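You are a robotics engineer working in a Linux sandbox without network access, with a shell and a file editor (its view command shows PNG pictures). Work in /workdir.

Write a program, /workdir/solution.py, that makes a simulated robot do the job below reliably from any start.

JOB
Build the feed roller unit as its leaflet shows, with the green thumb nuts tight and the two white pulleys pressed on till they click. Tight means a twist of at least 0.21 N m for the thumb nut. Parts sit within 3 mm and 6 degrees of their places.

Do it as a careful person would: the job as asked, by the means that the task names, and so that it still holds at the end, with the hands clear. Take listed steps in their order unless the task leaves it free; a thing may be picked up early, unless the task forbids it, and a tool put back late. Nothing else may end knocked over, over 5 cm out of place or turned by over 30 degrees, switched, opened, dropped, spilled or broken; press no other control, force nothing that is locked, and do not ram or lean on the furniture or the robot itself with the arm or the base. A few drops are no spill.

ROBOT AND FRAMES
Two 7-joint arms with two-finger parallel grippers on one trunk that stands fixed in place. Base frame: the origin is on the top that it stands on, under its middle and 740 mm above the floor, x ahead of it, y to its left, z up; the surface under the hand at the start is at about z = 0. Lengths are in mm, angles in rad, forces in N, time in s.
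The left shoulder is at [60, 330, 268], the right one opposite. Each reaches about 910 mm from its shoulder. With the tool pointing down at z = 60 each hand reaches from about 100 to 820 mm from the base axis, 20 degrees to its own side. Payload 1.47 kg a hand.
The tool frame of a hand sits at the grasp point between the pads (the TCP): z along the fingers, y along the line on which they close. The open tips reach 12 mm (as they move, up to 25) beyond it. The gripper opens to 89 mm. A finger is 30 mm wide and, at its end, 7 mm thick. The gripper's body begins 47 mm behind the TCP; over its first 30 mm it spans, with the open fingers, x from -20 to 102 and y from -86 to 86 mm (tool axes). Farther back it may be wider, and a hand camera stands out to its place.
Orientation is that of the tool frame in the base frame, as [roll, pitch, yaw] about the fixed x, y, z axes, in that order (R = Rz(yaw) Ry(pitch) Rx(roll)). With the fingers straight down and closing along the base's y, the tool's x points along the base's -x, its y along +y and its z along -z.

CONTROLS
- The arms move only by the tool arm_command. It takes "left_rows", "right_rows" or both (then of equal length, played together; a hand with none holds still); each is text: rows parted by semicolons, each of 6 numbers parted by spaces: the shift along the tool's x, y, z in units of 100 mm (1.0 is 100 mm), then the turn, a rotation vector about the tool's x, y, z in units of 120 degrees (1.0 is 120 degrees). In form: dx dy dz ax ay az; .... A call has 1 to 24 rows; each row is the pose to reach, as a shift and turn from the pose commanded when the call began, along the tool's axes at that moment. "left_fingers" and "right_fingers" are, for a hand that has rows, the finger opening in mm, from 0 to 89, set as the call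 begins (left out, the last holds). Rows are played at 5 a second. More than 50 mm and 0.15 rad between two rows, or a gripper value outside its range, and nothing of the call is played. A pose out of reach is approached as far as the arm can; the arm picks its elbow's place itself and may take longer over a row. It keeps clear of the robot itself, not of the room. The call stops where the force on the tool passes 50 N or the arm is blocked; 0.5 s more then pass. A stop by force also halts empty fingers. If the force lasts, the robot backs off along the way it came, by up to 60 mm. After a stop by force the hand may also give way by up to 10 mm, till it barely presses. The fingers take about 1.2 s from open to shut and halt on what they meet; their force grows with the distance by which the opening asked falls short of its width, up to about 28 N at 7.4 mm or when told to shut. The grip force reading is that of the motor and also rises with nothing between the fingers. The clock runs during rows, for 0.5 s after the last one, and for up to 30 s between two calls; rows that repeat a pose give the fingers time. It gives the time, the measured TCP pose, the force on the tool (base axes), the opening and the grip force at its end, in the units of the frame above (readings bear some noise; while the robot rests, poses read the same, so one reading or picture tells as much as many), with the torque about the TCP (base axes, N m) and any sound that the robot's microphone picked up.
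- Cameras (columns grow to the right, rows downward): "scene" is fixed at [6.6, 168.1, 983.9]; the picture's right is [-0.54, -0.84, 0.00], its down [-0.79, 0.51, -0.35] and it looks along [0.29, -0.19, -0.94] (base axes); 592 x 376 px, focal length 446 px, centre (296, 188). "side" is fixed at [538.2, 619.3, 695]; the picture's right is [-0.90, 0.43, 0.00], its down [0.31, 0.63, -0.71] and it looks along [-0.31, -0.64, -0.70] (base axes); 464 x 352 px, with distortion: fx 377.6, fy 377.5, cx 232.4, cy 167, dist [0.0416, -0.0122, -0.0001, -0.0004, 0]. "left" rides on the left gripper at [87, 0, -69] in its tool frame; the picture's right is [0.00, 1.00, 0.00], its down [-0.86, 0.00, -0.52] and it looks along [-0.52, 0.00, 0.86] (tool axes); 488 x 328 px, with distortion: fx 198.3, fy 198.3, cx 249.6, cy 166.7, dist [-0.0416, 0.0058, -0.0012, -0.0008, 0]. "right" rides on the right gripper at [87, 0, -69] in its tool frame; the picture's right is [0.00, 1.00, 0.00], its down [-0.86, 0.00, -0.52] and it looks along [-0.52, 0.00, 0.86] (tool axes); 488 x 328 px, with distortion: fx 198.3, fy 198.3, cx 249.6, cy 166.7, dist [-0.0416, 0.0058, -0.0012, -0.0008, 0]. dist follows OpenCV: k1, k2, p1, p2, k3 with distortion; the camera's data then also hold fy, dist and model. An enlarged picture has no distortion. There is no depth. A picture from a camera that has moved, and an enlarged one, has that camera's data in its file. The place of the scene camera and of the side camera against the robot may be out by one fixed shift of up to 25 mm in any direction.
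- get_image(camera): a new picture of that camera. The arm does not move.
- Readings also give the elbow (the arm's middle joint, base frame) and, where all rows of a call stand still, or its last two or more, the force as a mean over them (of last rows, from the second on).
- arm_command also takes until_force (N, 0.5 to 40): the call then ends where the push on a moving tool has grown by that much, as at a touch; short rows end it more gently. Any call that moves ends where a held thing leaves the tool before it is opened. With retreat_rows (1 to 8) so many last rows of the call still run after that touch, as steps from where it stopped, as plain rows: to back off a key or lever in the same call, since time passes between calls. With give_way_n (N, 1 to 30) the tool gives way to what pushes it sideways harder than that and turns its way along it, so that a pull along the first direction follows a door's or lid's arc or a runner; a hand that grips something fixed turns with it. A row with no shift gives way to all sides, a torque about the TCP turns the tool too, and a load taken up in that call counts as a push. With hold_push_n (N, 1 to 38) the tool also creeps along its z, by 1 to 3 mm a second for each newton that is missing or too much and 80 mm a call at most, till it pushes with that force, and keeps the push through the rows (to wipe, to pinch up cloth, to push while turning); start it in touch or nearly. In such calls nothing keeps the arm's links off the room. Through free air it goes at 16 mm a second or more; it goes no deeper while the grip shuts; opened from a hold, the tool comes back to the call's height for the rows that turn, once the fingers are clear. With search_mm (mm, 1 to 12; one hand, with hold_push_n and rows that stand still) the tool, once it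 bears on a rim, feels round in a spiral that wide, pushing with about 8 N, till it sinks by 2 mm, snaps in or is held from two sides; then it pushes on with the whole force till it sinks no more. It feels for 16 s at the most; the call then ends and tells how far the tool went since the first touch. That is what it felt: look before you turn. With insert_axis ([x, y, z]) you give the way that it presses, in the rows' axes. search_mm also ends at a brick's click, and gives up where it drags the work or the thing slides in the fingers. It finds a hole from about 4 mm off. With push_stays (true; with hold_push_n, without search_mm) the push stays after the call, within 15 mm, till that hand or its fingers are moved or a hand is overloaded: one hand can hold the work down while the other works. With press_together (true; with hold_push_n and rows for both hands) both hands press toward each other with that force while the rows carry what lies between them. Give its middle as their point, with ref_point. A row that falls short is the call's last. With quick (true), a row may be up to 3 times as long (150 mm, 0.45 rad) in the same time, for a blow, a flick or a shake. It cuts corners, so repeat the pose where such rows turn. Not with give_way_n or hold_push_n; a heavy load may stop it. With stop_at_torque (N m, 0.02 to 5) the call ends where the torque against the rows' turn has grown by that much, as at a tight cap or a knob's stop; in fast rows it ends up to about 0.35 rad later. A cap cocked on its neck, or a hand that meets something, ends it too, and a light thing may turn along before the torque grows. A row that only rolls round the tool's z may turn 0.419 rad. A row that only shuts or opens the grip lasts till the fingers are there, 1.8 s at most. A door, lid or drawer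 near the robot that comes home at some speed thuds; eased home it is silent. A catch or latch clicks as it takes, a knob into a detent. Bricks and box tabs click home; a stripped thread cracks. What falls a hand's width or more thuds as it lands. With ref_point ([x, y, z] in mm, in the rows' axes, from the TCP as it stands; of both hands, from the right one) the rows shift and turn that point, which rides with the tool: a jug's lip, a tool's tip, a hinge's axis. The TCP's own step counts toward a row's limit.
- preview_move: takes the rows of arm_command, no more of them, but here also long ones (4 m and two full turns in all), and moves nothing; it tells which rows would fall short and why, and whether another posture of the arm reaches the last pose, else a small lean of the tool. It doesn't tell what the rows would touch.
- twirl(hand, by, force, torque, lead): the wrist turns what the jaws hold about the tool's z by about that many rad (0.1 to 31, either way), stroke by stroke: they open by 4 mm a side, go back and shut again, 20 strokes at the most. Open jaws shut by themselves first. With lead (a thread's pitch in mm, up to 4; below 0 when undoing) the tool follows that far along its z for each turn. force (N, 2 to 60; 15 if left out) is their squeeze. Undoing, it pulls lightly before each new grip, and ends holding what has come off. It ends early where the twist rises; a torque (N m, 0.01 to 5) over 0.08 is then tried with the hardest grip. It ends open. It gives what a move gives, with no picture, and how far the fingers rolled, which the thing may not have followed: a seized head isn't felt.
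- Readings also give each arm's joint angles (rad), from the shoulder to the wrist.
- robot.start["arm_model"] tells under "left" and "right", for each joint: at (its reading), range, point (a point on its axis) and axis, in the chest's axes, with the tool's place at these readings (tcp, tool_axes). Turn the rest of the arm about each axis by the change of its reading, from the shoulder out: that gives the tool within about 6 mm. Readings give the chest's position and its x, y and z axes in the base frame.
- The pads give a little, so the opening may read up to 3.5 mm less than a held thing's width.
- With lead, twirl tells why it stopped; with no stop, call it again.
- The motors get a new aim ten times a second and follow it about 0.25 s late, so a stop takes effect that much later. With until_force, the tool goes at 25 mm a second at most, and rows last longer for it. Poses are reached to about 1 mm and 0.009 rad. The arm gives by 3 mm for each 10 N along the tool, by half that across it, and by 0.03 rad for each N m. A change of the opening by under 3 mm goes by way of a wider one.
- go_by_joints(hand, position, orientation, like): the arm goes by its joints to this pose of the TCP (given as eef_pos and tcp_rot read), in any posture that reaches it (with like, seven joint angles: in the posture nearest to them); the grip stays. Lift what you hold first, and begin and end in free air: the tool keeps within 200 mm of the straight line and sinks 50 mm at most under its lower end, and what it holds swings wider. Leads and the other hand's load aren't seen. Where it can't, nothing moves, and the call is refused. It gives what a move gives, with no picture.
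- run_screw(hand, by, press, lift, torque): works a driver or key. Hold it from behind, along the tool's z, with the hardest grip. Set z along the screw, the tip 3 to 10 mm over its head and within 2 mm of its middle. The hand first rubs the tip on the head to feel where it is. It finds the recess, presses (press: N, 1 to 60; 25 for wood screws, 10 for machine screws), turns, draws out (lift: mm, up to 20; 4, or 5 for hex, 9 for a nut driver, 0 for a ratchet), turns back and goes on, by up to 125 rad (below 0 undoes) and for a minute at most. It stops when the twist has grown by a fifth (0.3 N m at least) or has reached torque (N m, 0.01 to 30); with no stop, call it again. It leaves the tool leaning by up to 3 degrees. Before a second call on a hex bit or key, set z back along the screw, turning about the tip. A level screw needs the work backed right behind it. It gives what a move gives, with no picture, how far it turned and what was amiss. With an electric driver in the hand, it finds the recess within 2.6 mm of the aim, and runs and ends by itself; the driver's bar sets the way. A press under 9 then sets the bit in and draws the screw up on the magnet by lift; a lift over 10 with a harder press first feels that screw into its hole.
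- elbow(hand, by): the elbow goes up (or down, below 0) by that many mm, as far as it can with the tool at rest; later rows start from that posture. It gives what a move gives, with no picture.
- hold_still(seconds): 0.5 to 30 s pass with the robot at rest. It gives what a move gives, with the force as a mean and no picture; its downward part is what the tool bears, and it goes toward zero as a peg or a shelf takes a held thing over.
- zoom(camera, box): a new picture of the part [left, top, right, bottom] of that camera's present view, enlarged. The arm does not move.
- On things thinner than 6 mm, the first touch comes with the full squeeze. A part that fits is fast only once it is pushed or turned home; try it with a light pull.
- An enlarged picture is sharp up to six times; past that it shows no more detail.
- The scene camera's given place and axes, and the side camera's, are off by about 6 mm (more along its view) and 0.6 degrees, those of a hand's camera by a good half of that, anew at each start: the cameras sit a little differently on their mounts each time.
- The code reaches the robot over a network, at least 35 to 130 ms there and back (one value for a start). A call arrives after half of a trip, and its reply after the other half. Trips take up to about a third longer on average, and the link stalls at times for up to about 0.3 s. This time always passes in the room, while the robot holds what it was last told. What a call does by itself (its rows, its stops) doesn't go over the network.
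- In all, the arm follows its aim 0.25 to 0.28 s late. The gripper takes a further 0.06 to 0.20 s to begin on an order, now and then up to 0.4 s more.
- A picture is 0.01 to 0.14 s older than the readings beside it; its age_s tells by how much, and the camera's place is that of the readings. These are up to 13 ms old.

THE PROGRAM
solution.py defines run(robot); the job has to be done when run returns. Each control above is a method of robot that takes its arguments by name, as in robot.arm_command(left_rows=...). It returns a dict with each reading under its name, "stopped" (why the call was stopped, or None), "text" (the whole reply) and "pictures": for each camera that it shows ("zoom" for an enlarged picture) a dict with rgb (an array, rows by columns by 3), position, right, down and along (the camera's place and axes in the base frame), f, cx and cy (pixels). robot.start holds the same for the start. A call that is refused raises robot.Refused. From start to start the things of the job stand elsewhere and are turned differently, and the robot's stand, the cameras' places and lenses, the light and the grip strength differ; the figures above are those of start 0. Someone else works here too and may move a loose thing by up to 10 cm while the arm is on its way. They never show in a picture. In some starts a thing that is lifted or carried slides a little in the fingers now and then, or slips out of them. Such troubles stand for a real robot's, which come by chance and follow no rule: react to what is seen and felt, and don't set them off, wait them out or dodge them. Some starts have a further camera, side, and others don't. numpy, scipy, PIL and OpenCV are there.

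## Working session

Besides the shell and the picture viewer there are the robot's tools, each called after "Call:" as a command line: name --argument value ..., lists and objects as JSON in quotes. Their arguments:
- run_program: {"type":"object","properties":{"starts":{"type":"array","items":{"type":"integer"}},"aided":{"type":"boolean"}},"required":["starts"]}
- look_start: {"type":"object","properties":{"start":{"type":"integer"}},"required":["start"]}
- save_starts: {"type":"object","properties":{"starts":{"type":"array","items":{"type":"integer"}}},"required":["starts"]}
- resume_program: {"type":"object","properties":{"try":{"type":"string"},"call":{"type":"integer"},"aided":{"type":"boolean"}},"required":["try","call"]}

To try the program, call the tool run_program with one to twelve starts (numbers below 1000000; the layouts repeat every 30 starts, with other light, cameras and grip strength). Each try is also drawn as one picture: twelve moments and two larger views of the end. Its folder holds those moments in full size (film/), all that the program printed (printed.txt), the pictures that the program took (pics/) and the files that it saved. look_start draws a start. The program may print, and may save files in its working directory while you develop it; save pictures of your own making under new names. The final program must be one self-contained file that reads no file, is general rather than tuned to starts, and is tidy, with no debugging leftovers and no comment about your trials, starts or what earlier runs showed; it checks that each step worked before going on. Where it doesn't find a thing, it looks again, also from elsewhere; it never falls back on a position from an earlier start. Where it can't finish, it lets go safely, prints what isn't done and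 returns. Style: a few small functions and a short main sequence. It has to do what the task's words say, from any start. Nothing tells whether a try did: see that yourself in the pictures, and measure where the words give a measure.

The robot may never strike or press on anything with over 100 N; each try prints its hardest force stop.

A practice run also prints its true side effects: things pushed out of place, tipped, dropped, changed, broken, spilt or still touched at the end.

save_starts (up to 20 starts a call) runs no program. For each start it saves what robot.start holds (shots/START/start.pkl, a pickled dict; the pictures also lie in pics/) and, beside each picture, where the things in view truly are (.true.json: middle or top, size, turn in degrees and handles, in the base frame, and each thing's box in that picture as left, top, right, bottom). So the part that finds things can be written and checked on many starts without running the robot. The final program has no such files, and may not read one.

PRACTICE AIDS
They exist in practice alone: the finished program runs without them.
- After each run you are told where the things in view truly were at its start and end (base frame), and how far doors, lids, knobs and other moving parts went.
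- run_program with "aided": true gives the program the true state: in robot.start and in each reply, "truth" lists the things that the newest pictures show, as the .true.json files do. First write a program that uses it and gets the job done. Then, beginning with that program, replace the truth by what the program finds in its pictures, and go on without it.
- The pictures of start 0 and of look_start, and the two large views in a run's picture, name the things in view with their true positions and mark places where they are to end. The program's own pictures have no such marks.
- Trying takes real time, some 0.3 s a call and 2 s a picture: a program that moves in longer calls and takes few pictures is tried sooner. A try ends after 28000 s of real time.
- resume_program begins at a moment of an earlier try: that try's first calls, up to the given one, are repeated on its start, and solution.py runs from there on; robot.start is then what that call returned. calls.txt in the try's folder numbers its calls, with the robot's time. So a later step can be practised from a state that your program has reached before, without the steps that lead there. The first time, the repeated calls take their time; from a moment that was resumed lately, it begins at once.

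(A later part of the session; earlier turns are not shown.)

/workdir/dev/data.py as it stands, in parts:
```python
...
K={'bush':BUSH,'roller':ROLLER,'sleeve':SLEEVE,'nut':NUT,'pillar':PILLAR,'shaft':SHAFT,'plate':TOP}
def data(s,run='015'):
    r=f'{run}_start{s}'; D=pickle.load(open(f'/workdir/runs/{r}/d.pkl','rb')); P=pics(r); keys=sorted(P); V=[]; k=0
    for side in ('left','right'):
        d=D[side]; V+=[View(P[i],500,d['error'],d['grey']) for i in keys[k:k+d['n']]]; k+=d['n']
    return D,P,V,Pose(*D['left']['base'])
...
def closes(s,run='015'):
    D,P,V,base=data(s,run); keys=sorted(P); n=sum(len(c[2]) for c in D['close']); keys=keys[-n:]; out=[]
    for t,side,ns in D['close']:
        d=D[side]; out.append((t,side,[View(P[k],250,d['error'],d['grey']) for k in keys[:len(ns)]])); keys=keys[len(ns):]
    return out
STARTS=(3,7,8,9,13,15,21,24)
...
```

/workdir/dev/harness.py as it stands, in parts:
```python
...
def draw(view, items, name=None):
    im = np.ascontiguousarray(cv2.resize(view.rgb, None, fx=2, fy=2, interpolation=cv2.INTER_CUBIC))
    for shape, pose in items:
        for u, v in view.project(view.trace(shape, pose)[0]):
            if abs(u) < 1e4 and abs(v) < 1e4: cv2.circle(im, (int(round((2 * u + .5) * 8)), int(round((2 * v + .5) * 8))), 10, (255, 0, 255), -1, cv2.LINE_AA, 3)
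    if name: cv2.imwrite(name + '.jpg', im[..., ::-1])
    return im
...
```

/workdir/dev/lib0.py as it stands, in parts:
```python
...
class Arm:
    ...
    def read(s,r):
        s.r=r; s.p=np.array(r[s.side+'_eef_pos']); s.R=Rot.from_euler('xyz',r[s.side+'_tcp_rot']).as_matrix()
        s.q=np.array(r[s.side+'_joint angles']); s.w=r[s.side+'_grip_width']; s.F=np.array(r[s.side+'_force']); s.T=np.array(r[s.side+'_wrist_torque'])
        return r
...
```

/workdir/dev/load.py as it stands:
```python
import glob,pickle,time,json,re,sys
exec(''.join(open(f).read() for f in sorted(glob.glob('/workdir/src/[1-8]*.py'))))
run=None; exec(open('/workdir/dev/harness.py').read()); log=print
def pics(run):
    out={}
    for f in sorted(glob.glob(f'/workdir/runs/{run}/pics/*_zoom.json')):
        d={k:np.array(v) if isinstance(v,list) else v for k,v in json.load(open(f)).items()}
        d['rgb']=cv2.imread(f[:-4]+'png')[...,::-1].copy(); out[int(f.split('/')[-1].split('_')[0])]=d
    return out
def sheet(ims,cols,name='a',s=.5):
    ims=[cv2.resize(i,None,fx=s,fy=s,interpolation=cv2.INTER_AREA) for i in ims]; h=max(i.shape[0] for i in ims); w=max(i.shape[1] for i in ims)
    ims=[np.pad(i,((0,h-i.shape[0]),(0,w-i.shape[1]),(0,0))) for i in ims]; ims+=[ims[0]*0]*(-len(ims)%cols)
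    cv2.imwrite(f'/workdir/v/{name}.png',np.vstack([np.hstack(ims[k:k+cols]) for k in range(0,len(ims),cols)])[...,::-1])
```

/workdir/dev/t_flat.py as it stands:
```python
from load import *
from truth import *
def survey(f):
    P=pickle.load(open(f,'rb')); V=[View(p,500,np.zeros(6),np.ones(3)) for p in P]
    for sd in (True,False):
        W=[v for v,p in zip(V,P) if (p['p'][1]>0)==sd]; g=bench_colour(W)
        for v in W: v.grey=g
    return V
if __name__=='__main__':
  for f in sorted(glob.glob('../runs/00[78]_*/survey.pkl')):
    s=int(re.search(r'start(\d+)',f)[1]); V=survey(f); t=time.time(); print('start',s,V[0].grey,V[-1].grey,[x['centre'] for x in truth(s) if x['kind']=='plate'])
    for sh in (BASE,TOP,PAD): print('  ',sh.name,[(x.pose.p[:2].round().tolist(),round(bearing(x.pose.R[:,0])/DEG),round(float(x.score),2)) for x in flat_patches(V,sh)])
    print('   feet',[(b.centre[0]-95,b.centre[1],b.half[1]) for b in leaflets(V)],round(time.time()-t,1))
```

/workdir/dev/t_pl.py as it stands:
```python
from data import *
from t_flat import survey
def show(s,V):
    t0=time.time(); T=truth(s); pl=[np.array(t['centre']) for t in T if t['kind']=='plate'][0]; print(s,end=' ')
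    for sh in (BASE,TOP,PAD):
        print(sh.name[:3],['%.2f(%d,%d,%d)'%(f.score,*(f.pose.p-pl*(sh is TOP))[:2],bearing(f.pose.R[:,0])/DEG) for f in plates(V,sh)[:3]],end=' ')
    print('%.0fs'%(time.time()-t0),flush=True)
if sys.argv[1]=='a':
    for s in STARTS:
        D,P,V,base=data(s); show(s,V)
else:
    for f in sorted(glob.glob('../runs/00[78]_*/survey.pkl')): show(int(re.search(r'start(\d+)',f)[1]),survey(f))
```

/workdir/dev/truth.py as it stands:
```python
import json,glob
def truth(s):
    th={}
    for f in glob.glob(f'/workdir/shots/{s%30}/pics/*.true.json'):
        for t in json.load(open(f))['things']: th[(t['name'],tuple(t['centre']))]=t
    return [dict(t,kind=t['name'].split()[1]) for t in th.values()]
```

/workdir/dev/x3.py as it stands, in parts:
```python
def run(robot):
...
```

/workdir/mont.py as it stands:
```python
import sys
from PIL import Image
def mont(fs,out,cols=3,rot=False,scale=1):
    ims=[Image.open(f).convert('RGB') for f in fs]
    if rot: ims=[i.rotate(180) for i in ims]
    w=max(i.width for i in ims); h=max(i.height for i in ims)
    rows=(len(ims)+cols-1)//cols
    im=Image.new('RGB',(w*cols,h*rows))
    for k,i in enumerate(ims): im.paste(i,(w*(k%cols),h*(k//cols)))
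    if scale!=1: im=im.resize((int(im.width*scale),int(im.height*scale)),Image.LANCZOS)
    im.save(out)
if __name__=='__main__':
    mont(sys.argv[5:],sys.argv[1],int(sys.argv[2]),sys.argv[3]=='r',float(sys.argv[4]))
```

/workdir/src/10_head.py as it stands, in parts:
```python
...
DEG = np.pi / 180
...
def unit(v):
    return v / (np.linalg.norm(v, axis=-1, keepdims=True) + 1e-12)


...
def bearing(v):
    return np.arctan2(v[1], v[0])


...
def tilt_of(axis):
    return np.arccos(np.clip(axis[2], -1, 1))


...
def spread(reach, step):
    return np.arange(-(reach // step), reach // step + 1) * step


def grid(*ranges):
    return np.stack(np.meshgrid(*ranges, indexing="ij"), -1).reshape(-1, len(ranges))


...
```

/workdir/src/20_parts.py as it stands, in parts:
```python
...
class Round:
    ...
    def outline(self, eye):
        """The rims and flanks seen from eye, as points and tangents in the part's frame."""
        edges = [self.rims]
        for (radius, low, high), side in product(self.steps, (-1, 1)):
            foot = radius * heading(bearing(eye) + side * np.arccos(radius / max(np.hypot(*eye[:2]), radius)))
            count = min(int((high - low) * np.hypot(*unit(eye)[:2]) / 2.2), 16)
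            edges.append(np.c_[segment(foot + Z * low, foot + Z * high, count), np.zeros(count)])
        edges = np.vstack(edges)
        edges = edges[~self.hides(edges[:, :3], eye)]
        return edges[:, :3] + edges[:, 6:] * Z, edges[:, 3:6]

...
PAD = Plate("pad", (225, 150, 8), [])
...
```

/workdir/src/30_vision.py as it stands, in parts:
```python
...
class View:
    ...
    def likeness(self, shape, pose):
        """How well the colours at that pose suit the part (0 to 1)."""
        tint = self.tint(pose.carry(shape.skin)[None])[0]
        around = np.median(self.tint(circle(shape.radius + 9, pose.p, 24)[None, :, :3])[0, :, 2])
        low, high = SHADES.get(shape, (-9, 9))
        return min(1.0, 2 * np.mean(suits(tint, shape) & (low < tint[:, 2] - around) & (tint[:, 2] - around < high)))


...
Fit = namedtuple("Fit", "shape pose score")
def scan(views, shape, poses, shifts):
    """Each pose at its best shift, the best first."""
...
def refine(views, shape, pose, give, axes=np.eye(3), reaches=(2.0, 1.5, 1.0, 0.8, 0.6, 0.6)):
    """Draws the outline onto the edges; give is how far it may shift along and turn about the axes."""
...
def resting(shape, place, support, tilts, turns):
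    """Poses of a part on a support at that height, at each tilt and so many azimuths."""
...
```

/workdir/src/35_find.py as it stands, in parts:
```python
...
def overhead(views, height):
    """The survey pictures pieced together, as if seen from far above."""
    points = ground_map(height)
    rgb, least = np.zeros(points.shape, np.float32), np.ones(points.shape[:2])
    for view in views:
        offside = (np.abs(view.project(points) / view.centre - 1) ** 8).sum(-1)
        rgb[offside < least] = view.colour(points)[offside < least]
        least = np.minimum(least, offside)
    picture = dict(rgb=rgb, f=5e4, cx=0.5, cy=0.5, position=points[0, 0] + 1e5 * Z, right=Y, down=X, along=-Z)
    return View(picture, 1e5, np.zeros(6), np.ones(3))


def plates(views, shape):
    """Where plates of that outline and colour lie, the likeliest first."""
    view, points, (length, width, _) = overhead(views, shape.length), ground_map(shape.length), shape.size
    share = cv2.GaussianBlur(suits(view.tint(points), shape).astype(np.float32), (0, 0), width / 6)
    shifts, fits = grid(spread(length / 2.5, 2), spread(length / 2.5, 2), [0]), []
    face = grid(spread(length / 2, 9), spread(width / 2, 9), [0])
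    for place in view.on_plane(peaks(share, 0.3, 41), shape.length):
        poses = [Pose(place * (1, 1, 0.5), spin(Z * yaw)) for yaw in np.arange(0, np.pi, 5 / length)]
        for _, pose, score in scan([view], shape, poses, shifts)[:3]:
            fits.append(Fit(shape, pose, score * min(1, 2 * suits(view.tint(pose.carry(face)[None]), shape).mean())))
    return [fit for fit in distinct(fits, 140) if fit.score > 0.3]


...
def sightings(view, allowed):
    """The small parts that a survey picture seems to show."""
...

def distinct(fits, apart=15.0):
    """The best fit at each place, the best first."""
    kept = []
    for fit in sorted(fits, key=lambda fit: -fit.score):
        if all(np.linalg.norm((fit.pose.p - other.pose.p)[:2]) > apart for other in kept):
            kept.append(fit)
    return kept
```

View /workdir/v/a.png

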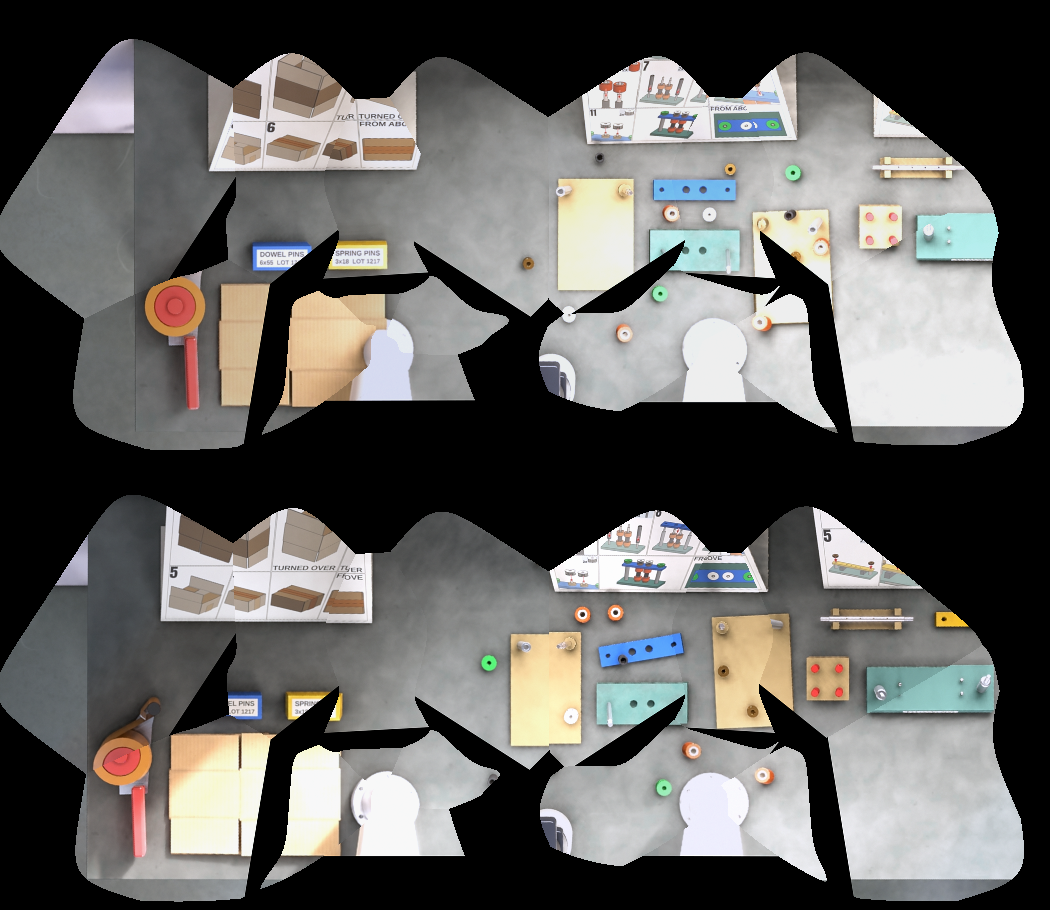

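```bash
cd /workdir; sed -i 's|offside = (np.abs(view.project(points) / view.centre - 1) \*\* 8).sum(-1)|offside = np.abs(view.project(points) / view.centre - 1).max(-1)|; s|np.zeros(points.shape, np.float32), np.ones(points.shape\[:2\])|np.zeros(points.shape, np.float32), np.full(points.shape[:2], 0.99)|' src/35_find.py
cd dev; export OMP_NUM_THREADS=1 OPENBLAS_NUM_THREADS=1; timeout 500 python3 t_pl.py a & timeout 500 python3 t_pl.py b > /tmp/o2; wait; echo; cat /tmp/o2; python3 - <<'EOF'
from data import *
import cProfile,pstats
D,P,V,base=data(3)
cProfile.run('plates(V,PAD)','/tmp/prof'); pstats.Stats('/tmp/prof').sort_stats('tottime').print_stats(6)
sheet([overhead(V,8).rgb.astype(np.uint8)[::-1,::-1]],1,s=1)
EOF
```

```text
3 bas ['0.44(212,108,90)'] top [] pad ['0.47(242,306,0)', '0.38(84,792,179)'] 29s
7 bas ['0.33(282,-826,90)'] top ['0.43(-2,0,89)'] pad ['0.38(102,649,165)', '0.34(334,-497,15)'] 27s
8 bas ['0.68(261,10,90)'] top [] pad ['0.53(283,-176,1)', '0.49(290,208,0)', '0.39(83,742,0)'] 19s
9 bas ['0.67(210,160,90)'] top ['0.41(1,-1,92)'] pad ['0.31(546,860,78)', '0.31(64,842,179)'] 25s
13 bas ['0.53(259,510,90)'] top ['0.60(-2,-1,90)'] pad ['0.62(290,708,0)', '0.38(262,314,174)'] 17s
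15 bas ['0.59(263,10,90)'] top [] pad ['0.58(291,206,0)', '0.50(292,-190,0)', '0.39(28,731,89)'] 17s
21 bas ['0.62(262,12,89)'] top ['0.49(0,1,87)'] pad ['0.56(291,208,0)', '0.40(88,742,0)', '0.35(376,-242,15)'] 18s
24 bas ['0.32(220,-644,90)'] top ['0.47(0,0,80)'] pad ['0.53(254,204,6)', '0.42(38,692,0)', '0.38(242,-238,0)'] 23s

3 bas ['0.56(212,106,90)'] top ['0.72(-2,-4,104)'] pad ['0.65(240,302,0)', '0.60(262,-80,176)', '0.40(38,837,0)'] 32s
13 bas ['0.56(258,508,90)', '0.31(282,-96,90)'] top ['0.79(-4,-3,90)'] pad ['0.85(288,704,0)', '0.56(258,316,174)'] 17s
21 bas ['0.52(264,12,89)', '0.33(282,-590,90)'] top ['0.58(-6,0,89)'] pad ['0.61(280,-222,176)', '0.57(292,208,0)', '0.38(66,740,0)'] 22s
23 bas ['0.53(258,416,90)', '0.32(284,-124,90)'] top ['0.75(-3,5,96)'] pad ['0.62(288,608,0)', '0.58(294,216,0)'] 19s
24 bas ['0.55(208,-44,90)', '0.30(238,-638,90)'] top ['0.61(-6,-4,82)'] pad ['0.60(238,-240,1)', '0.56(246,208,5)', '0.41(36,684,0)'] 25s
27 bas ['0.64(263,-186,90)', '0.30(296,-724,90)'] top ['0.69(1,5,99)'] pad ['0.65(288,6,0)', '0.56(74,690,0)', '0.47(326,-406,2)'] 22s
7 bas ['0.69(260,-290,90)'] top ['0.79(-3,0,89)'] pad ['0.68(290,-93,0)', '0.40(60,590,0)', '0.39(96,410,89)'] 27s
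8 bas ['0.44(261,8,87)'] top ['0.49(0,-2,87)'] pad ['0.54(280,-170,1)', '0.51(292,204,0)', '0.38(19,696,0)'] 32s
9 bas ['0.48(214,158,89)'] top ['0.73(3,-3,90)', '0.31(151,-81,90)'] pad ['0.53(184,-42,7)', '0.43(240,368,2)', '0.35(8,868,170)'] 29s
Mon Dec 21 19:10:33 2026    /tmp/prof

         189156 function calls in 18.506 seconds

   Ordered by: internal time
   List reduced from 139 to 6 due to restriction <6>

   ncalls  tottime  percall  cumtime  percall filename:lineno(function)
      852   13.626    0.016   13.626    0.016 {matchTemplate}
     4311    1.621    0.000    1.621    0.000 <string>:245(project)
    11170    1.028    0.000    1.028    0.000 {method 'reduce' of 'numpy.ufunc' objects}
      852    0.437    0.001   15.872    0.019 <string>:269(agreement)
      852    0.306    0.000    0.306    0.000 {warpAffine}
        1    0.259    0.259    2.224    2.224 <string>:404(overhead)
```

View /workdir/v/a.png

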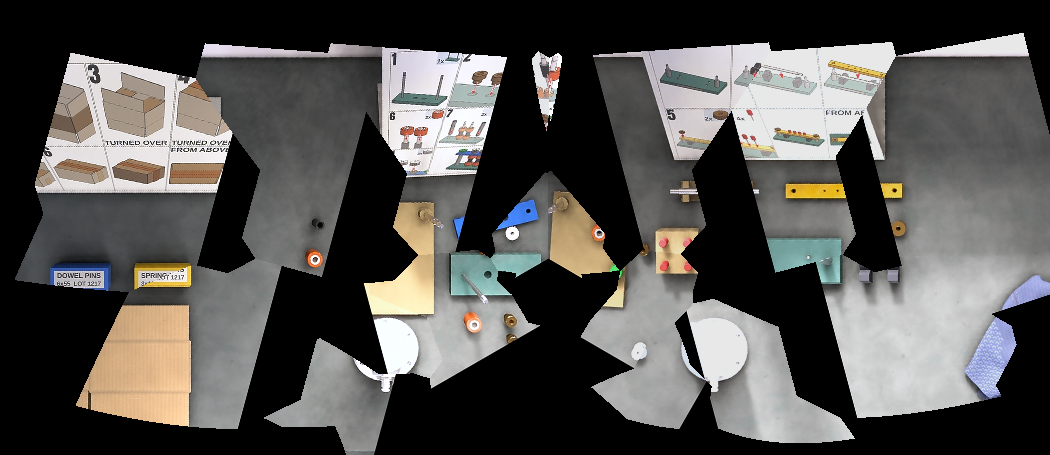

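```bash
cd /workdir; sed -i 's|offside = np.abs(view.project(points) / view.centre - 1).max(-1)|offside = np.abs(2 * view.project(points) / view.rgb.shape[1::-1] - 1).max(-1)|; s|shifts, fits = grid(spread(length / 2.5, 2), spread(length / 2.5, 2), \[0\]), \[\]|shifts, fits = grid(spread(length / 3, 2), spread(length / 3, 2), [0]), []|; s|np.arange(0, np.pi, 5 / length)|np.arange(0, np.pi, 7 / length)|' src/35_find.py
cd dev; export OMP_NUM_THREADS=1 OPENBLAS_NUM_THREADS=1; timeout 500 python3 t_pl.py a & timeout 500 python3 t_pl.py b > /tmp/o2; wait; echo; cat /tmp/o2; python3 - <<'EOF'
from data import *
sheet([overhead(data(s)[2],8).rgb.astype(np.uint8)[::-1,::-1] for s in (3,13)],1,s=1)
EOF
```

```text
3 bas ['0.72(212,108,89)'] top ['0.67(0,-2,105)'] pad ['0.83(242,306,0)', '0.74(260,-78,176)', '0.39(36,840,0)'] 24s
7 bas ['0.78(260,-290,89)', '0.31(292,-826,89)'] top ['0.81(-2,0,90)'] pad ['0.78(290,-94,0)', '0.72(225,-486,1)', '0.48(63,442,0)'] 22s
8 bas ['0.68(261,10,91)', '0.30(292,-594,89)'] top ['0.71(0,1,90)'] pad ['0.91(290,208,0)', '0.78(284,-173,1)', '0.40(83,743,0)'] 22s
9 bas ['0.78(210,160,89)', '0.32(232,-378,89)'] top ['0.67(-1,-1,92)', '0.31(147,-79,90)'] pad ['0.76(236,368,1)', '0.62(186,-39,8)', '0.35(36,836,0)'] 21s
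13 bas ['0.74(260,510,89)'] top ['0.81(-2,-1,90)'] pad ['0.91(290,706,0)', '0.73(260,314,174)'] 12s
15 bas ['0.68(262,10,91)'] top ['0.65(1,-1,73)'] pad ['0.81(294,-188,0)', '0.79(291,206,0)', '0.39(63,740,0)'] 15s
21 bas ['0.70(261,10,89)', '0.33(292,-526,89)'] top ['0.84(0,1,88)'] pad ['0.81(292,208,0)', '0.53(286,-220,178)', '0.41(88,742,0)'] 15s
24 bas ['0.69(210,-40,89)'] top ['0.75(0,0,80)'] pad ['0.78(242,-238,0)', '0.72(254,202,5)', '0.40(38,693,0)'] 17s

3 bas ['0.67(208,108,91)'] top ['0.59(-2,-4,105)'] pad ['0.87(242,302,0)', '0.71(262,-80,176)', '0.40(38,837,0)'] 24s
13 bas ['0.65(258,512,89)'] top ['0.73(-4,-3,90)'] pad ['0.87(288,704,0)', '0.65(258,316,174)'] 14s
21 bas ['0.46(264,12,89)'] top ['0.60(-6,0,90)'] pad ['0.76(292,210,0)', '0.72(280,-220,176)', '0.40(83,741,0)'] 16s
23 bas ['0.73(260,416,89)'] top ['0.76(-1,5,95)'] pad ['0.69(294,216,0)', '0.53(287,610,0)'] 16s
24 bas ['0.59(206,-45,89)'] top ['0.63(-6,-4,83)'] pad ['0.64(248,208,5)', '0.60(234,-242,1)', '0.36(36,685,0)'] 19s
27 bas ['0.65(261,-185,91)'] top ['0.62(1,5,100)'] pad ['0.70(326,-404,1)', '0.62(290,8,1)', '0.58(88,690,0)'] 17s
7 bas ['0.71(260,-290,89)'] top ['0.84(-2,0,90)'] pad ['0.85(290,-94,0)', '0.75(225,-486,1)', '0.41(58,444,0)'] 18s
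8 bas ['0.44(263,8,91)'] top ['0.49(0,-2,88)'] pad ['0.77(280,-170,1)', '0.57(292,204,0)', '0.39(139,696,0)'] 20s
9 bas ['0.78(214,156,89)', '0.32(236,-376,89)'] top ['0.74(3,-3,90)', '0.32(151,-81,90)'] pad ['0.66(184,-44,8)', '0.61(240,368,1)', '0.37(36,848,1)'] 20s
```

View /workdir/v/a.png

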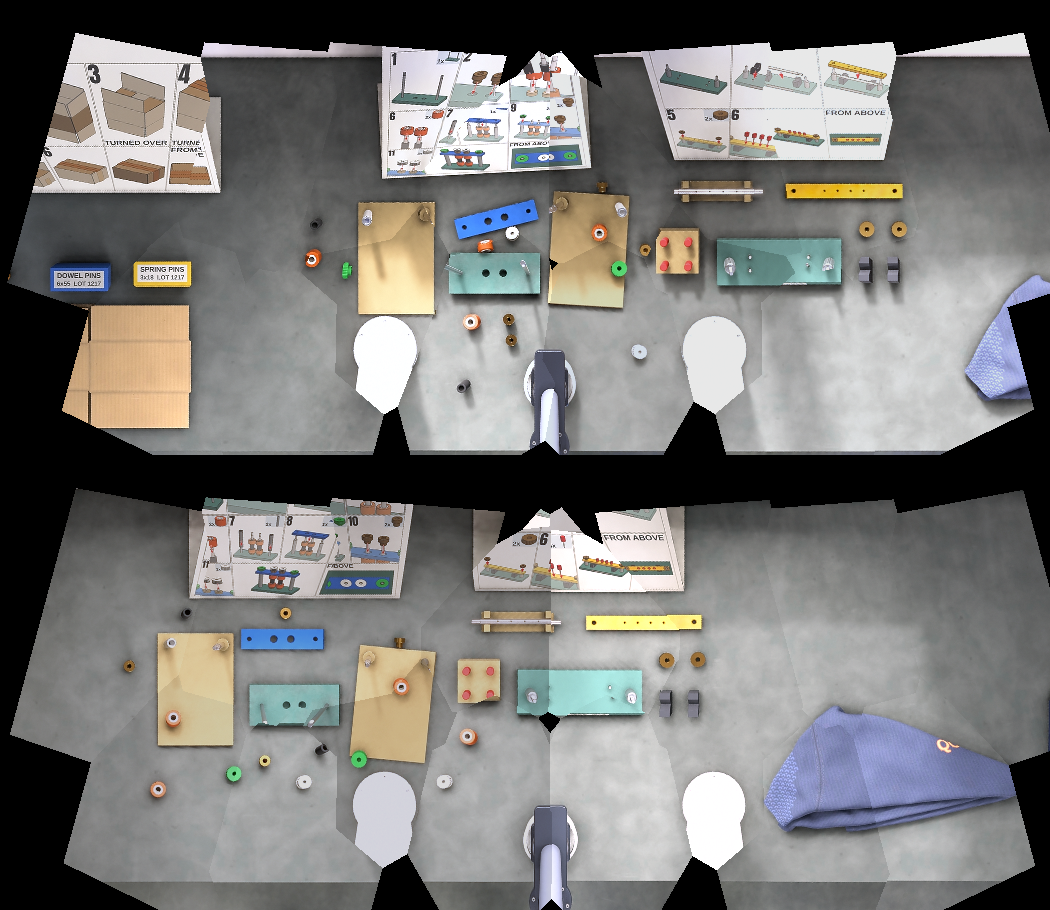

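```bash
cd /workdir
python3 - <<'EOF'
s=open('src/35_find.py').read()
s=s.replace('''def distinct(''','''def identify(views, shape, place, reach):
    """How the part rests near that place, from close views."""
    shifts, fits = grid(spread(reach, 0.8), spread(reach, 0.8), np.arange(0, 17, 2.0)), []
    tilts = (15, 30, 45, 65, 90) + (() if shape.reversible else (115, 135, 150, 165, 180))
    for tilts, turn in (((0,), 0.01), (tilts, 0.15)):
        for _, pose, _ in scan(views, shape, resting(shape, place, 0, tilts, 18), shifts)[:8]:
            _, pose, score = refine(views, shape, pose, (2, 2, 2, turn, turn, turn))
            fits.append(Fit(shape, pose, score * max(view.likeness(shape, pose) for view in views) - turn / 5))
    return fits


def distinct(''')
open('src/35_find.py','w').write(s)
EOF
cd dev; cat > t_id.py <<'EOF'
from data import *
ims=[]
for s in map(int,sys.argv[2:]):
    for t,side,vs in closes(s):
        if t['kind'] in('plate',) or not vs: continue
        sh=K[t['kind']]; t0=time.time(); c=np.array(t['centre']); F=identify(vs,sh,c+(6,-5,0),16); up=F[0]; o=max(F[1:],key=lambda f:f.score); b=max(F,key=lambda f:f.score)
        print(s,t['kind'],'tilt',t.get('tilt',0),'z',c[2],'| up %.2f other %.2f t%d | d'%(up.score,o.score,tilt_of(o.pose.axis)/DEG),(b.pose.p-c).round(1),'%.0fs'%(time.time()-t0),'like %.1f'%max(v.likeness(sh,b.pose) for v in vs),flush=True)
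        if t.get('tilt',0) or b.score<.5: ims+=[draw(v,[(sh,b.pose)])[:,160:816] for v in vs]
sheet(ims,8,sys.argv[1],.33)
EOF
export OMP_NUM_THREADS=1 OPENBLAS_NUM_THREADS=1; timeout 550 python3 t_id.py a 3 7 13 15 & timeout 550 python3 t_id.py b 8 9 21 24 > /tmp/o2; wait; cat /tmp/o2; cd ..; python3 mont.py v/c.png 1 n 1 v/a.png v/b.png
```

```text
3 bush tilt 90 z 11.0 | up 0.46 other 0.62 t89 | d [ 0.1  0.8 -0.5] 3s like 1.0
3 roller tilt 90 z 15.0 | up 0.36 other 0.42 t89 | d [-2.2  1.1  3.3] 2s like 1.0
3 nut tilt 90 z 15.0 | up 0.41 other 0.60 t89 | d [-0.2 -0.8 -0.9] 3s like 1.0
3 bush tilt 0 z 9.0 | up 0.93 other 0.87 t2 | d [-0.4  0.7  0.5] 3s like 1.0
3 pillar tilt 0 z 52.0 | up 0.88 other 0.52 t15 | d [0.2 0.1 0.2] 2s like 1.0
3 shaft tilt 0 z 75.0 | up 0.58 other 0.43 t13 | d [-1.5  2.4  6.3] 5s like 1.0
7 bush tilt 0 z 17.0 | up 0.79 other 0.72 t5 | d [-0.9  0.2 -0.5] 3s like 1.0
7 pillar tilt 0 z 52.0 | up 0.86 other 0.44 t14 | d [-0.4 -0.2 -0.3] 2s like 1.0
7 shaft tilt 0 z 75.0 | up 0.58 other 0.46 t179 | d [-1.1 -0.9  1.6] 5s like 1.0
13 bush tilt 90 z 11.0 | up 0.37 other 0.47 t13 | d [-2.2  2.1  1.3] 3s like 1.0
13 pillar tilt 0 z 52.0 | up 0.92 other 0.47 t14 | d [-1.6 -0.4 -0.6] 2s like 1.0
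13 shaft tilt 0 z 75.0 | up 0.67 other 0.42 t179 | d [-0.9 -0.3  1.6] 4s like 1.0
13 bush tilt 0 z 9.0 | up 0.82 other 0.69 t9 | d [-0.6 -0.3  0.3] 3s like 1.0
15 sleeve tilt 90 z 9.0 | up 0.29 other 0.48 t89 | d [ 1.5  0.1 -0.1] 1s like 1.0
15 bush tilt 0 z 9.0 | up 0.85 other 0.73 t5 | d [ 0.  -1.1 -0.8] 3s like 1.0
15 pillar tilt 0 z 52.0 | up 0.89 other 0.48 t14 | d [0.2 0.9 0.4] 2s like 1.0
15 shaft tilt 0 z 75.0 | up 0.55 other 0.46 t179 | d [-0.7  2.1  3.2] 5s like 1.0
8 sleeve tilt 90 z 9.0 | up 0.29 other 0.48 t89 | d [ 0.   1.6 -0.3] 2s like 1.0
8 bush tilt 90 z 11.0 | up 0.43 other 0.53 t91 | d [-2.3 -0.5  3.1] 3s like 1.0
8 shaft tilt 0 z 75.0 | up 0.63 other 0.45 t14 | d [-0.3  1.2  0.2] 4s like 1.0
8 roller tilt 0 z 11.0 | up 0.86 other 0.65 t6 | d [ 0.   0.3 -0.3] 2s like 1.0
8 sleeve tilt 0 z 15.0 | up 0.91 other 0.64 t10 | d [ 0.3 -0.  -0.3] 2s like 1.0
8 nut tilt 0 z 8.0 | up 0.76 other 0.69 t4 | d [-0.8  0.8 -0.6] 3s like 1.0
9 bush tilt 66 z 10.0 | up 0.41 other 0.68 t64 | d [-1.   0.5 -1.1] 3s like 1.0
9 bush tilt 0 z 9.0 | up 0.78 other 0.72 t3 | d [-0.1 -1.3  0.1] 3s like 1.0
9 pillar tilt 0 z 52.0 | up 0.90 other 0.49 t15 | d [ 0.5 -1.   0.2] 2s like 1.0
9 shaft tilt 0 z 75.0 | up 0.69 other 0.45 t179 | d [ 0.7 -1.2  0.4] 5s like 1.0
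21 bush tilt 65 z 10.0 | up 0.41 other 0.72 t63 | d [ 1.8  0.9 -1.1] 4s like 1.0
21 bush tilt 0 z 9.0 | up 0.85 other 0.69 t10 | d [ 0.7  0.3 -0.6] 3s like 1.0
21 pillar tilt 0 z 52.0 | up 0.77 other 0.43 t15 | d [-0.5 -0.3  1.2] 2s like 1.0
21 shaft tilt 0 z 75.0 | up 0.60 other 0.41 t179 | d [-0.8  0.7  2.3] 4s like 1.0
24 roller tilt 28 z 17.0 | up 0.47 other 0.75 t27 | d [-0.8  0.5 -0.8] 2s like 1.0
24 shaft tilt 0 z 75.0 | up 0.64 other 0.38 t14 | d [2.  1.2 1. ] 4s like 1.0
24 roller tilt 0 z 11.0 | up 0.89 other 0.67 t5 | d [ 1.5  0.8 -0.9] 2s like 1.0
24 sleeve tilt 0 z 15.0 | up 0.82 other 0.59 t10 | d [-1.1  0.6  0.6] 1s like 1.0
24 nut tilt 0 z 8.0 | up 0.75 other 0.70 t3 | d [-1.   0.5  1. ] 4s like 1.0
```

View /workdir/v/c.png

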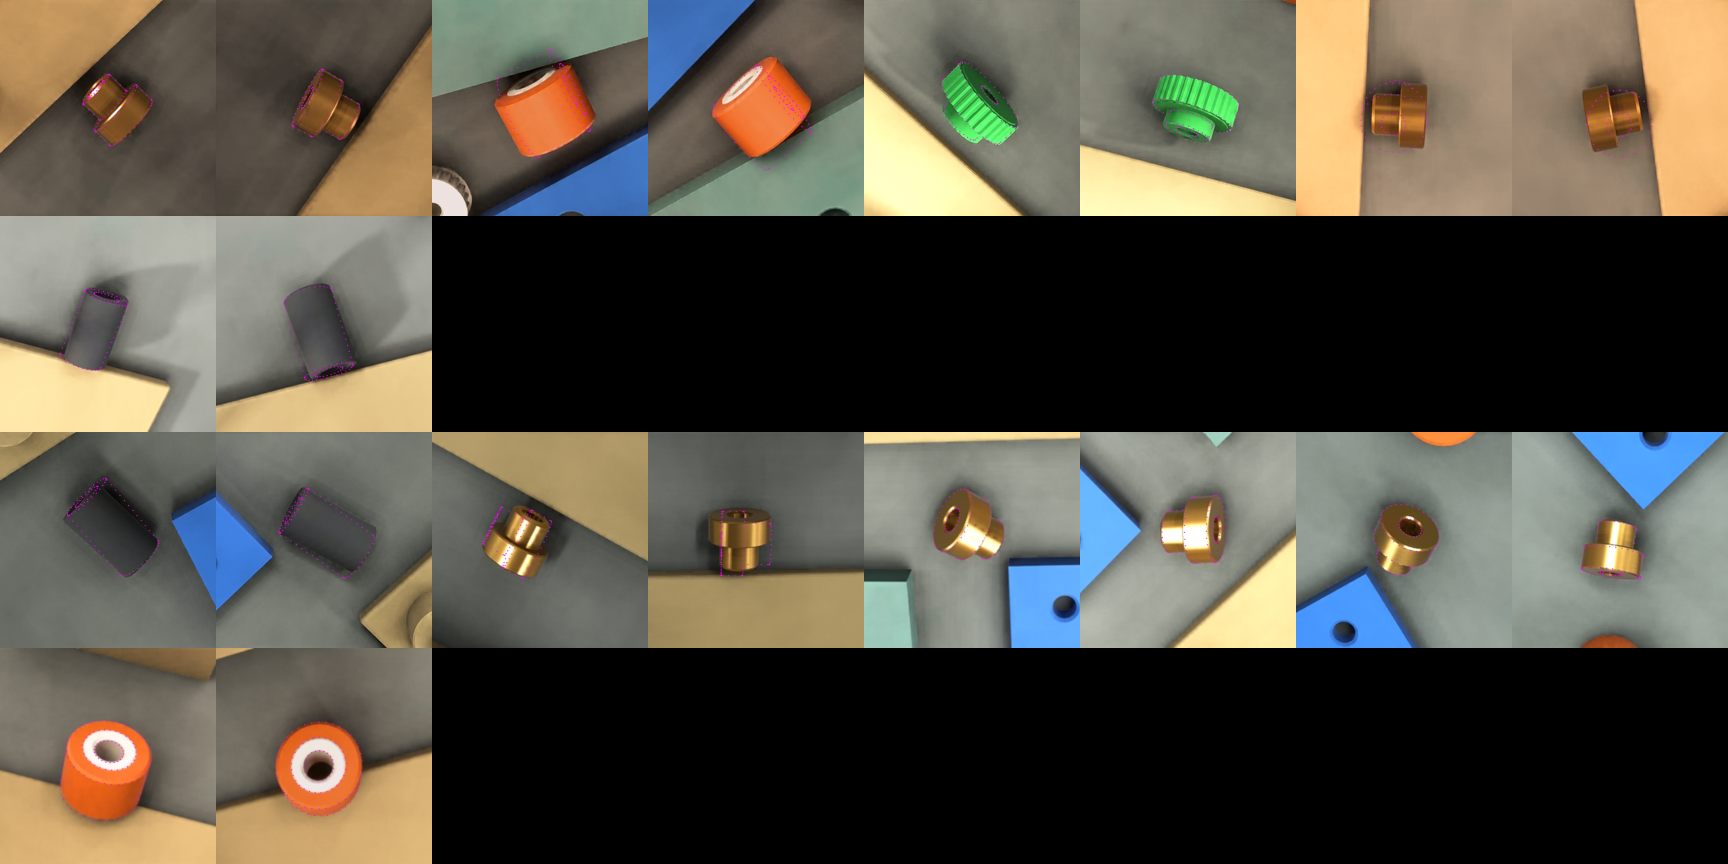

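```bash
cd /workdir/dev; cat > t_id2.py <<'EOF'
from data import *
ims=[]
for s in STARTS:
    for t,side,vs in closes(s):
        if t.get('tilt',0)!=90: continue
        sh=K[t['kind']]; c=np.array(t['centre']); shifts = grid(spread(6, 0.5), spread(6, 0.5), np.arange(-2, 3, 1.0))
        F=scan(vs,sh,resting(sh,c,0,(90,),72),shifts); G=[refine(vs,sh,f.pose,(2,2,2,.15,.15,.15)) for f in F[:12]]; b=max(G,key=lambda f:f.score)
        print(s,t['kind'],['%d:%.2f>%.2f'%(bearing(f.pose.axis)/DEG,f.score,g.score) for f,g in zip(F[:6],G)],(b.pose.p-c).round(1),round(b.score,2),[round(refine([v],sh,b.pose,(2,2,0,.0,.0,.15)).score,2) for v in vs])
        ims+=[draw(v,[(sh,b.pose)])[120:520,290:690] for v in vs]
sheet(ims,5,'a',.8)
EOF
python3 t_id2.py
```

```text
3 bush ['0:0.26>0.67', '5:0.26>0.66', '-5:0.22>0.69', '10:0.22>0.61', '-90:0.21>0.51', '-95:0.20>0.50'] [-0.3  0.9 -1.4] 0.69 [np.float64(0.67), np.float64(0.65)]
3 roller ['10:0.49>0.63', '14:0.39>0.61', '5:0.35>0.64', '105:0.32>0.45', '100:0.32>0.43', '94:0.32>0.40'] [0.4 0.3 0.7] 0.64 [np.float64(0.71), np.float64(0.7)]
3 nut ['85:0.46>0.65', '90:0.45>0.64', '-95:0.39>0.59', '-90:0.36>0.59', '94:0.31>0.59', '80:0.28>0.58'] [-0.2 -0.8 -1.2] 0.65 [np.float64(0.7), np.float64(0.66)]
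8 sleeve ['105:0.33>0.64', '109:0.29>0.47', '100:0.28>0.50', '115:0.26>0.48', '94:0.23>0.49', '119:0.23>0.42'] [-1.1  0.9 -0.8] 0.64 [np.float64(0.68), np.float64(0.64)]
8 bush ['-90:0.33>0.70', '180:0.32>0.52', '-85:0.30>0.69', '0:0.29>0.57', '-175:0.27>0.58', '5:0.26>0.53'] [-0.1 -0.7 -1.3] 0.7 [np.float64(0.68), np.float64(0.73)]
13 bush ['0:0.29>0.67', '80:0.26>0.50', '85:0.24>0.52', '-95:0.24>0.50', '-90:0.24>0.47', '90:0.23>0.46'] [-0.8  0.  -1.3] 0.73 [np.float64(0.72), np.float64(0.64)]
15 sleeve ['5:0.45>0.72', '10:0.39>0.71', '0:0.38>0.51', '175:0.33>0.49', '94:0.28>0.48', '14:0.27>0.51'] [ 1.2  1.1 -0.5] 0.72 [np.float64(0.75), np.float64(0.58)]
```

View /workdir/v/a.png

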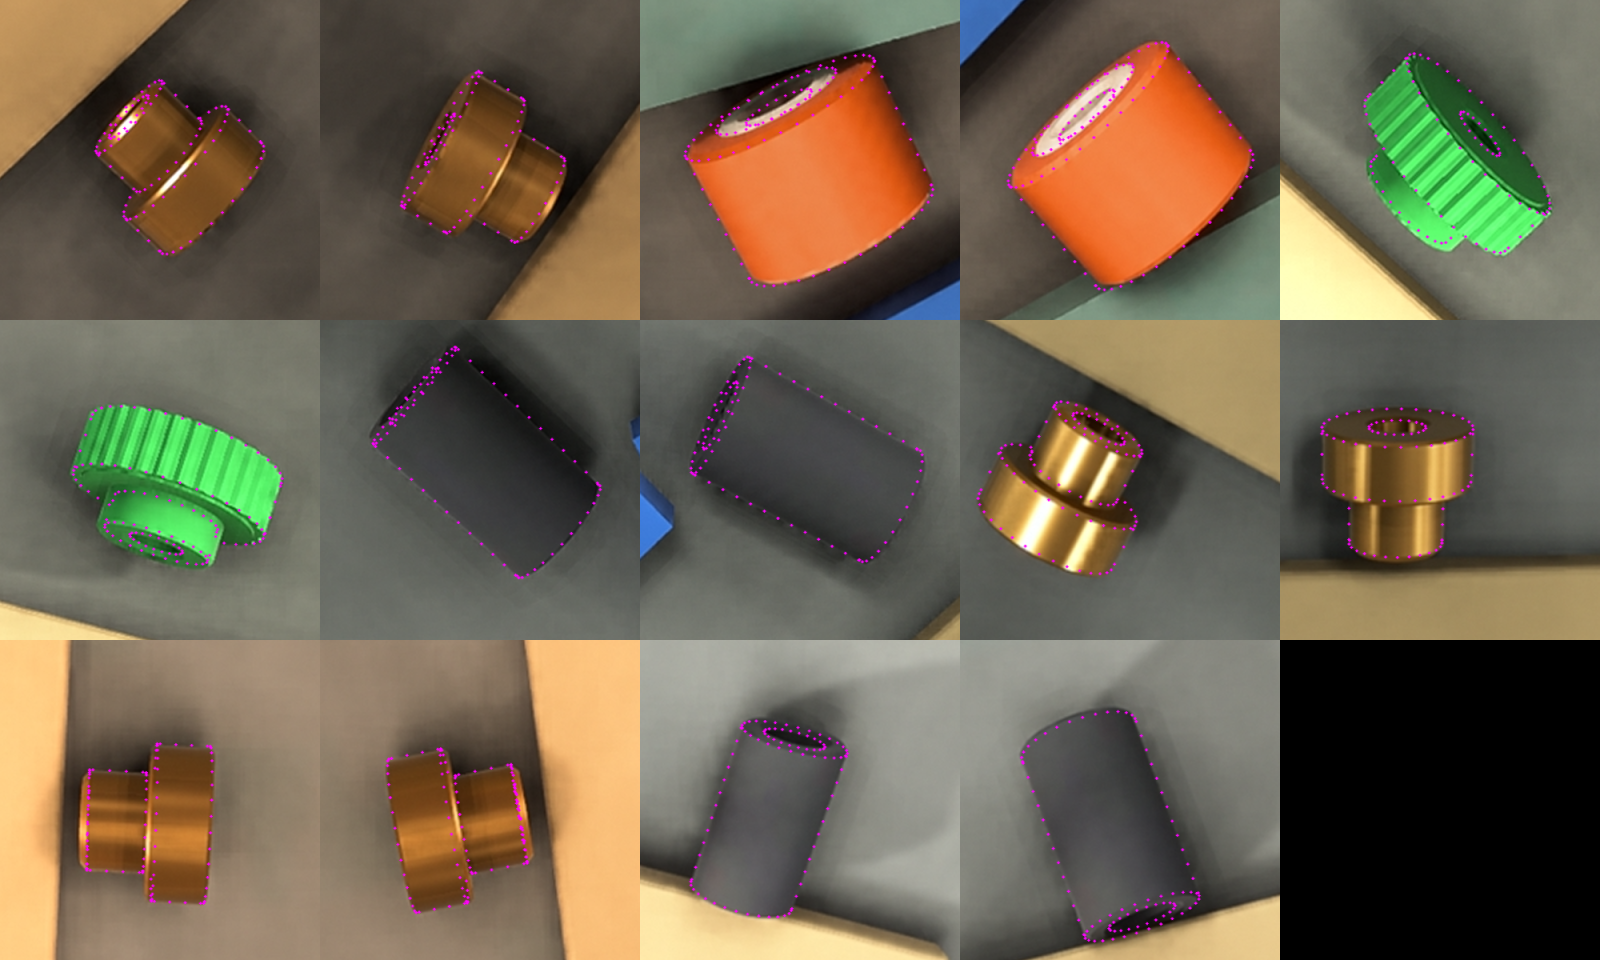

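```bash
cd /workdir; python3 - <<'EOF'
s=open('src/20_parts.py').read()
s=s.replace('''        edges = [self.rims]
''','''        foreshortening = np.linalg.norm(np.cross(self.rims[:, 3:6], unit(eye)), axis=1)
        edges = [self.rims[np.arange(len(self.rims)) * 0.618 % 1 < foreshortening]]
''')
open('src/20_parts.py','w').write(s)
s=open('src/35_find.py').read()
a=s.index('def identify'); b=s.index('def distinct')
s=s[:a]+'''def identify(views, shape, place, reach):
    """How the part most likely rests near that place, from close views."""
    shifts, fits = grid(spread(reach, 0.8), spread(reach, 0.8), np.arange(0, 17, 2.0)), []
    slants = (15, 30, 45, 65) + (() if shape.reversible else (115, 150, 165, 180))
    for tilts, turns, give in (((0,), 1, 0.01), ((90,), 60, 0.1), (slants, 24, 0.15)):
        for _, pose, _ in scan(views, shape, resting(shape, place, 0, tilts, turns), shifts)[:6]:
            for _ in range(2):
                _, pose, score = refine(views, shape, pose, (2, 2, 2, give, give, give))
            fits.append(Fit(shape, pose, score * max(view.likeness(shape, pose) for view in views) - give / 5))
    return fits


'''+s[b:]
open('src/35_find.py','w').write(s)
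EOF
cd dev; sed -i "s/if t.get('tilt',0) or b.score<.5: ims/if sh is SHAFT: ims/; s/sheet(ims,8,sys.argv\[1\],.33)/sheet(ims,4,sys.argv[1],.66)/; s/,'like %.1f'%max(v.likeness(sh,b.pose) for v in vs)/,sorted([(round(float(f.score),2),round(tilt_of(f.pose.axis)\/DEG)) for f in F if abs(f.pose.axis@b.pose.axis)<.9 or (f.pose.axis@b.pose.axis<0 and not sh.reversible)])[-1:]/" t_id.py
export OMP_NUM_THREADS=1 OPENBLAS_NUM_THREADS=1; timeout 550 python3 t_id.py a 3 7 13 15 & timeout 550 python3 t_id.py b 8 9 21 24 > /tmp/o2; wait; cat /tmp/o2
```

```text
3 bush tilt 90 z 11.0 | up 0.48 other 0.66 t93 | d [-0.4  0.9 -1. ] 5s [(0.5, 83)]
3 roller tilt 90 z 15.0 | up 0.36 other 0.78 t91 | d [ 0.5  0.3 -0.8] 3s [(0.45, 91)]
3 nut tilt 90 z 15.0 | up 0.44 other 0.63 t89 | d [-0.2 -0.8 -1.2] 5s [(0.57, 90)]
3 bush tilt 0 z 9.0 | up 0.93 other 0.93 t0 | d [-0.4  0.7  0.5] 5s [(0.41, 90)]
3 pillar tilt 0 z 52.0 | up 0.89 other 0.53 t15 | d [0.2 0.1 0.1] 4s [(0.28, 89)]
3 shaft tilt 0 z 75.0 | up 0.58 other 0.46 t179 | d [-1.5  2.4  6.5] 7s [(0.46, 180)]
7 bush tilt 0 z 17.0 | up 0.78 other 0.78 t4 | d [-0.9  0.3 -0.2] 6s [(0.41, 87)]
7 pillar tilt 0 z 52.0 | up 0.86 other 0.46 t13 | d [-0.4 -0.2 -0.5] 4s [(0.23, 92)]
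7 shaft tilt 0 z 75.0 | up 0.67 other 0.41 t179 | d [-0.9 -0.2 -0.6] 7s [(0.41, 180)]
13 bush tilt 90 z 11.0 | up 0.39 other 0.47 t89 | d [-1.8  4.1 -0.2] 5s [(0.46, 61)]
13 pillar tilt 0 z 52.0 | up 0.92 other 0.51 t15 | d [-1.6 -0.4 -0.7] 3s [(0.23, 92)]
13 shaft tilt 0 z 75.0 | up 0.74 other 0.43 t179 | d [-0.9 -0.9 -0.1] 6s [(0.43, 180)]
13 bush tilt 0 z 9.0 | up 0.83 other 0.79 t1 | d [-0.6 -0.3  0.3] 4s [(0.41, 88)]
15 sleeve tilt 90 z 9.0 | up 0.29 other 0.71 t88 | d [ 1.3  1.  -0.3] 2s [(0.39, 64)]
15 bush tilt 0 z 9.0 | up 0.85 other 0.83 t1 | d [ 0.  -1.1 -0.9] 5s [(0.4, 85)]
15 pillar tilt 0 z 52.0 | up 0.89 other 0.49 t13 | d [0.2 0.9 0.2] 3s [(0.28, 90)]
15 shaft tilt 0 z 75.0 | up 0.59 other 0.50 t178 | d [-0.4  1.5  1.4] 7s [(0.5, 179)]
8 sleeve tilt 90 z 9.0 | up 0.31 other 0.64 t91 | d [-1.1  0.8 -0.6] 3s [(0.37, 41)]
8 bush tilt 90 z 11.0 | up 0.44 other 0.65 t88 | d [-0.1 -0.8 -0.7] 5s [(0.54, 90)]
8 shaft tilt 0 z 75.0 | up 0.71 other 0.47 t14 | d [-0.6  0.8 -1.2] 7s [(0.43, 164)]
8 roller tilt 0 z 11.0 | up 0.86 other 0.84 t0 | d [ 0.   0.3 -0.3] 3s [(0.44, 91)]
8 sleeve tilt 0 z 15.0 | up 0.91 other 0.66 t9 | d [ 0.3 -0.  -0.3] 3s [(0.36, 88)]
8 nut tilt 0 z 8.0 | up 0.76 other 0.72 t1 | d [-0.8  0.8 -0.6] 5s [(0.44, 90)]
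9 bush tilt 66 z 10.0 | up 0.42 other 0.68 t64 | d [-1.   0.6 -1.3] 4s [(0.46, 31)]
9 bush tilt 0 z 9.0 | up 0.78 other 0.75 t1 | d [-0.1 -1.3  0.1] 5s [(0.39, 86)]
9 pillar tilt 0 z 52.0 | up 0.89 other 0.55 t13 | d [ 0.5 -1.1  0.1] 4s [(0.26, 88)]
9 shaft tilt 0 z 75.0 | up 0.71 other 0.47 t179 | d [ 0.7 -1.1  0.2] 8s [(0.47, 179)]
21 bush tilt 65 z 10.0 | up 0.41 other 0.75 t63 | d [ 1.8  0.9 -1.3] 5s [(0.49, 93)]
21 bush tilt 0 z 9.0 | up 0.84 other 0.79 t2 | d [ 0.7  0.3 -0.6] 5s [(0.46, 81)]
21 pillar tilt 0 z 52.0 | up 0.79 other 0.45 t14 | d [-0.5 -0.3  1. ] 3s [(0.18, 90)]
21 shaft tilt 0 z 75.0 | up 0.58 other 0.43 t179 | d [-0.7  0.4  1.4] 6s [(0.43, 180)]
24 roller tilt 28 z 17.0 | up 0.44 other 0.76 t27 | d [-0.8  0.5 -0.9] 3s [(0.44, 0)]
24 shaft tilt 0 z 75.0 | up 0.71 other 0.41 t14 | d [ 1.7  0.7 -0.8] 8s [(0.39, 180)]
24 roller tilt 0 z 11.0 | up 0.89 other 0.86 t0 | d [ 1.5  0.8 -1. ] 3s [(0.39, 90)]
24 sleeve tilt 0 z 15.0 | up 0.82 other 0.61 t5 | d [-1.1  0.6  0.5] 3s [(0.34, 89)]
24 nut tilt 0 z 8.0 | up 0.75 other 0.74 t0 | d [-1.   0.5  0.8] 6s [(0.38, 92)]
```

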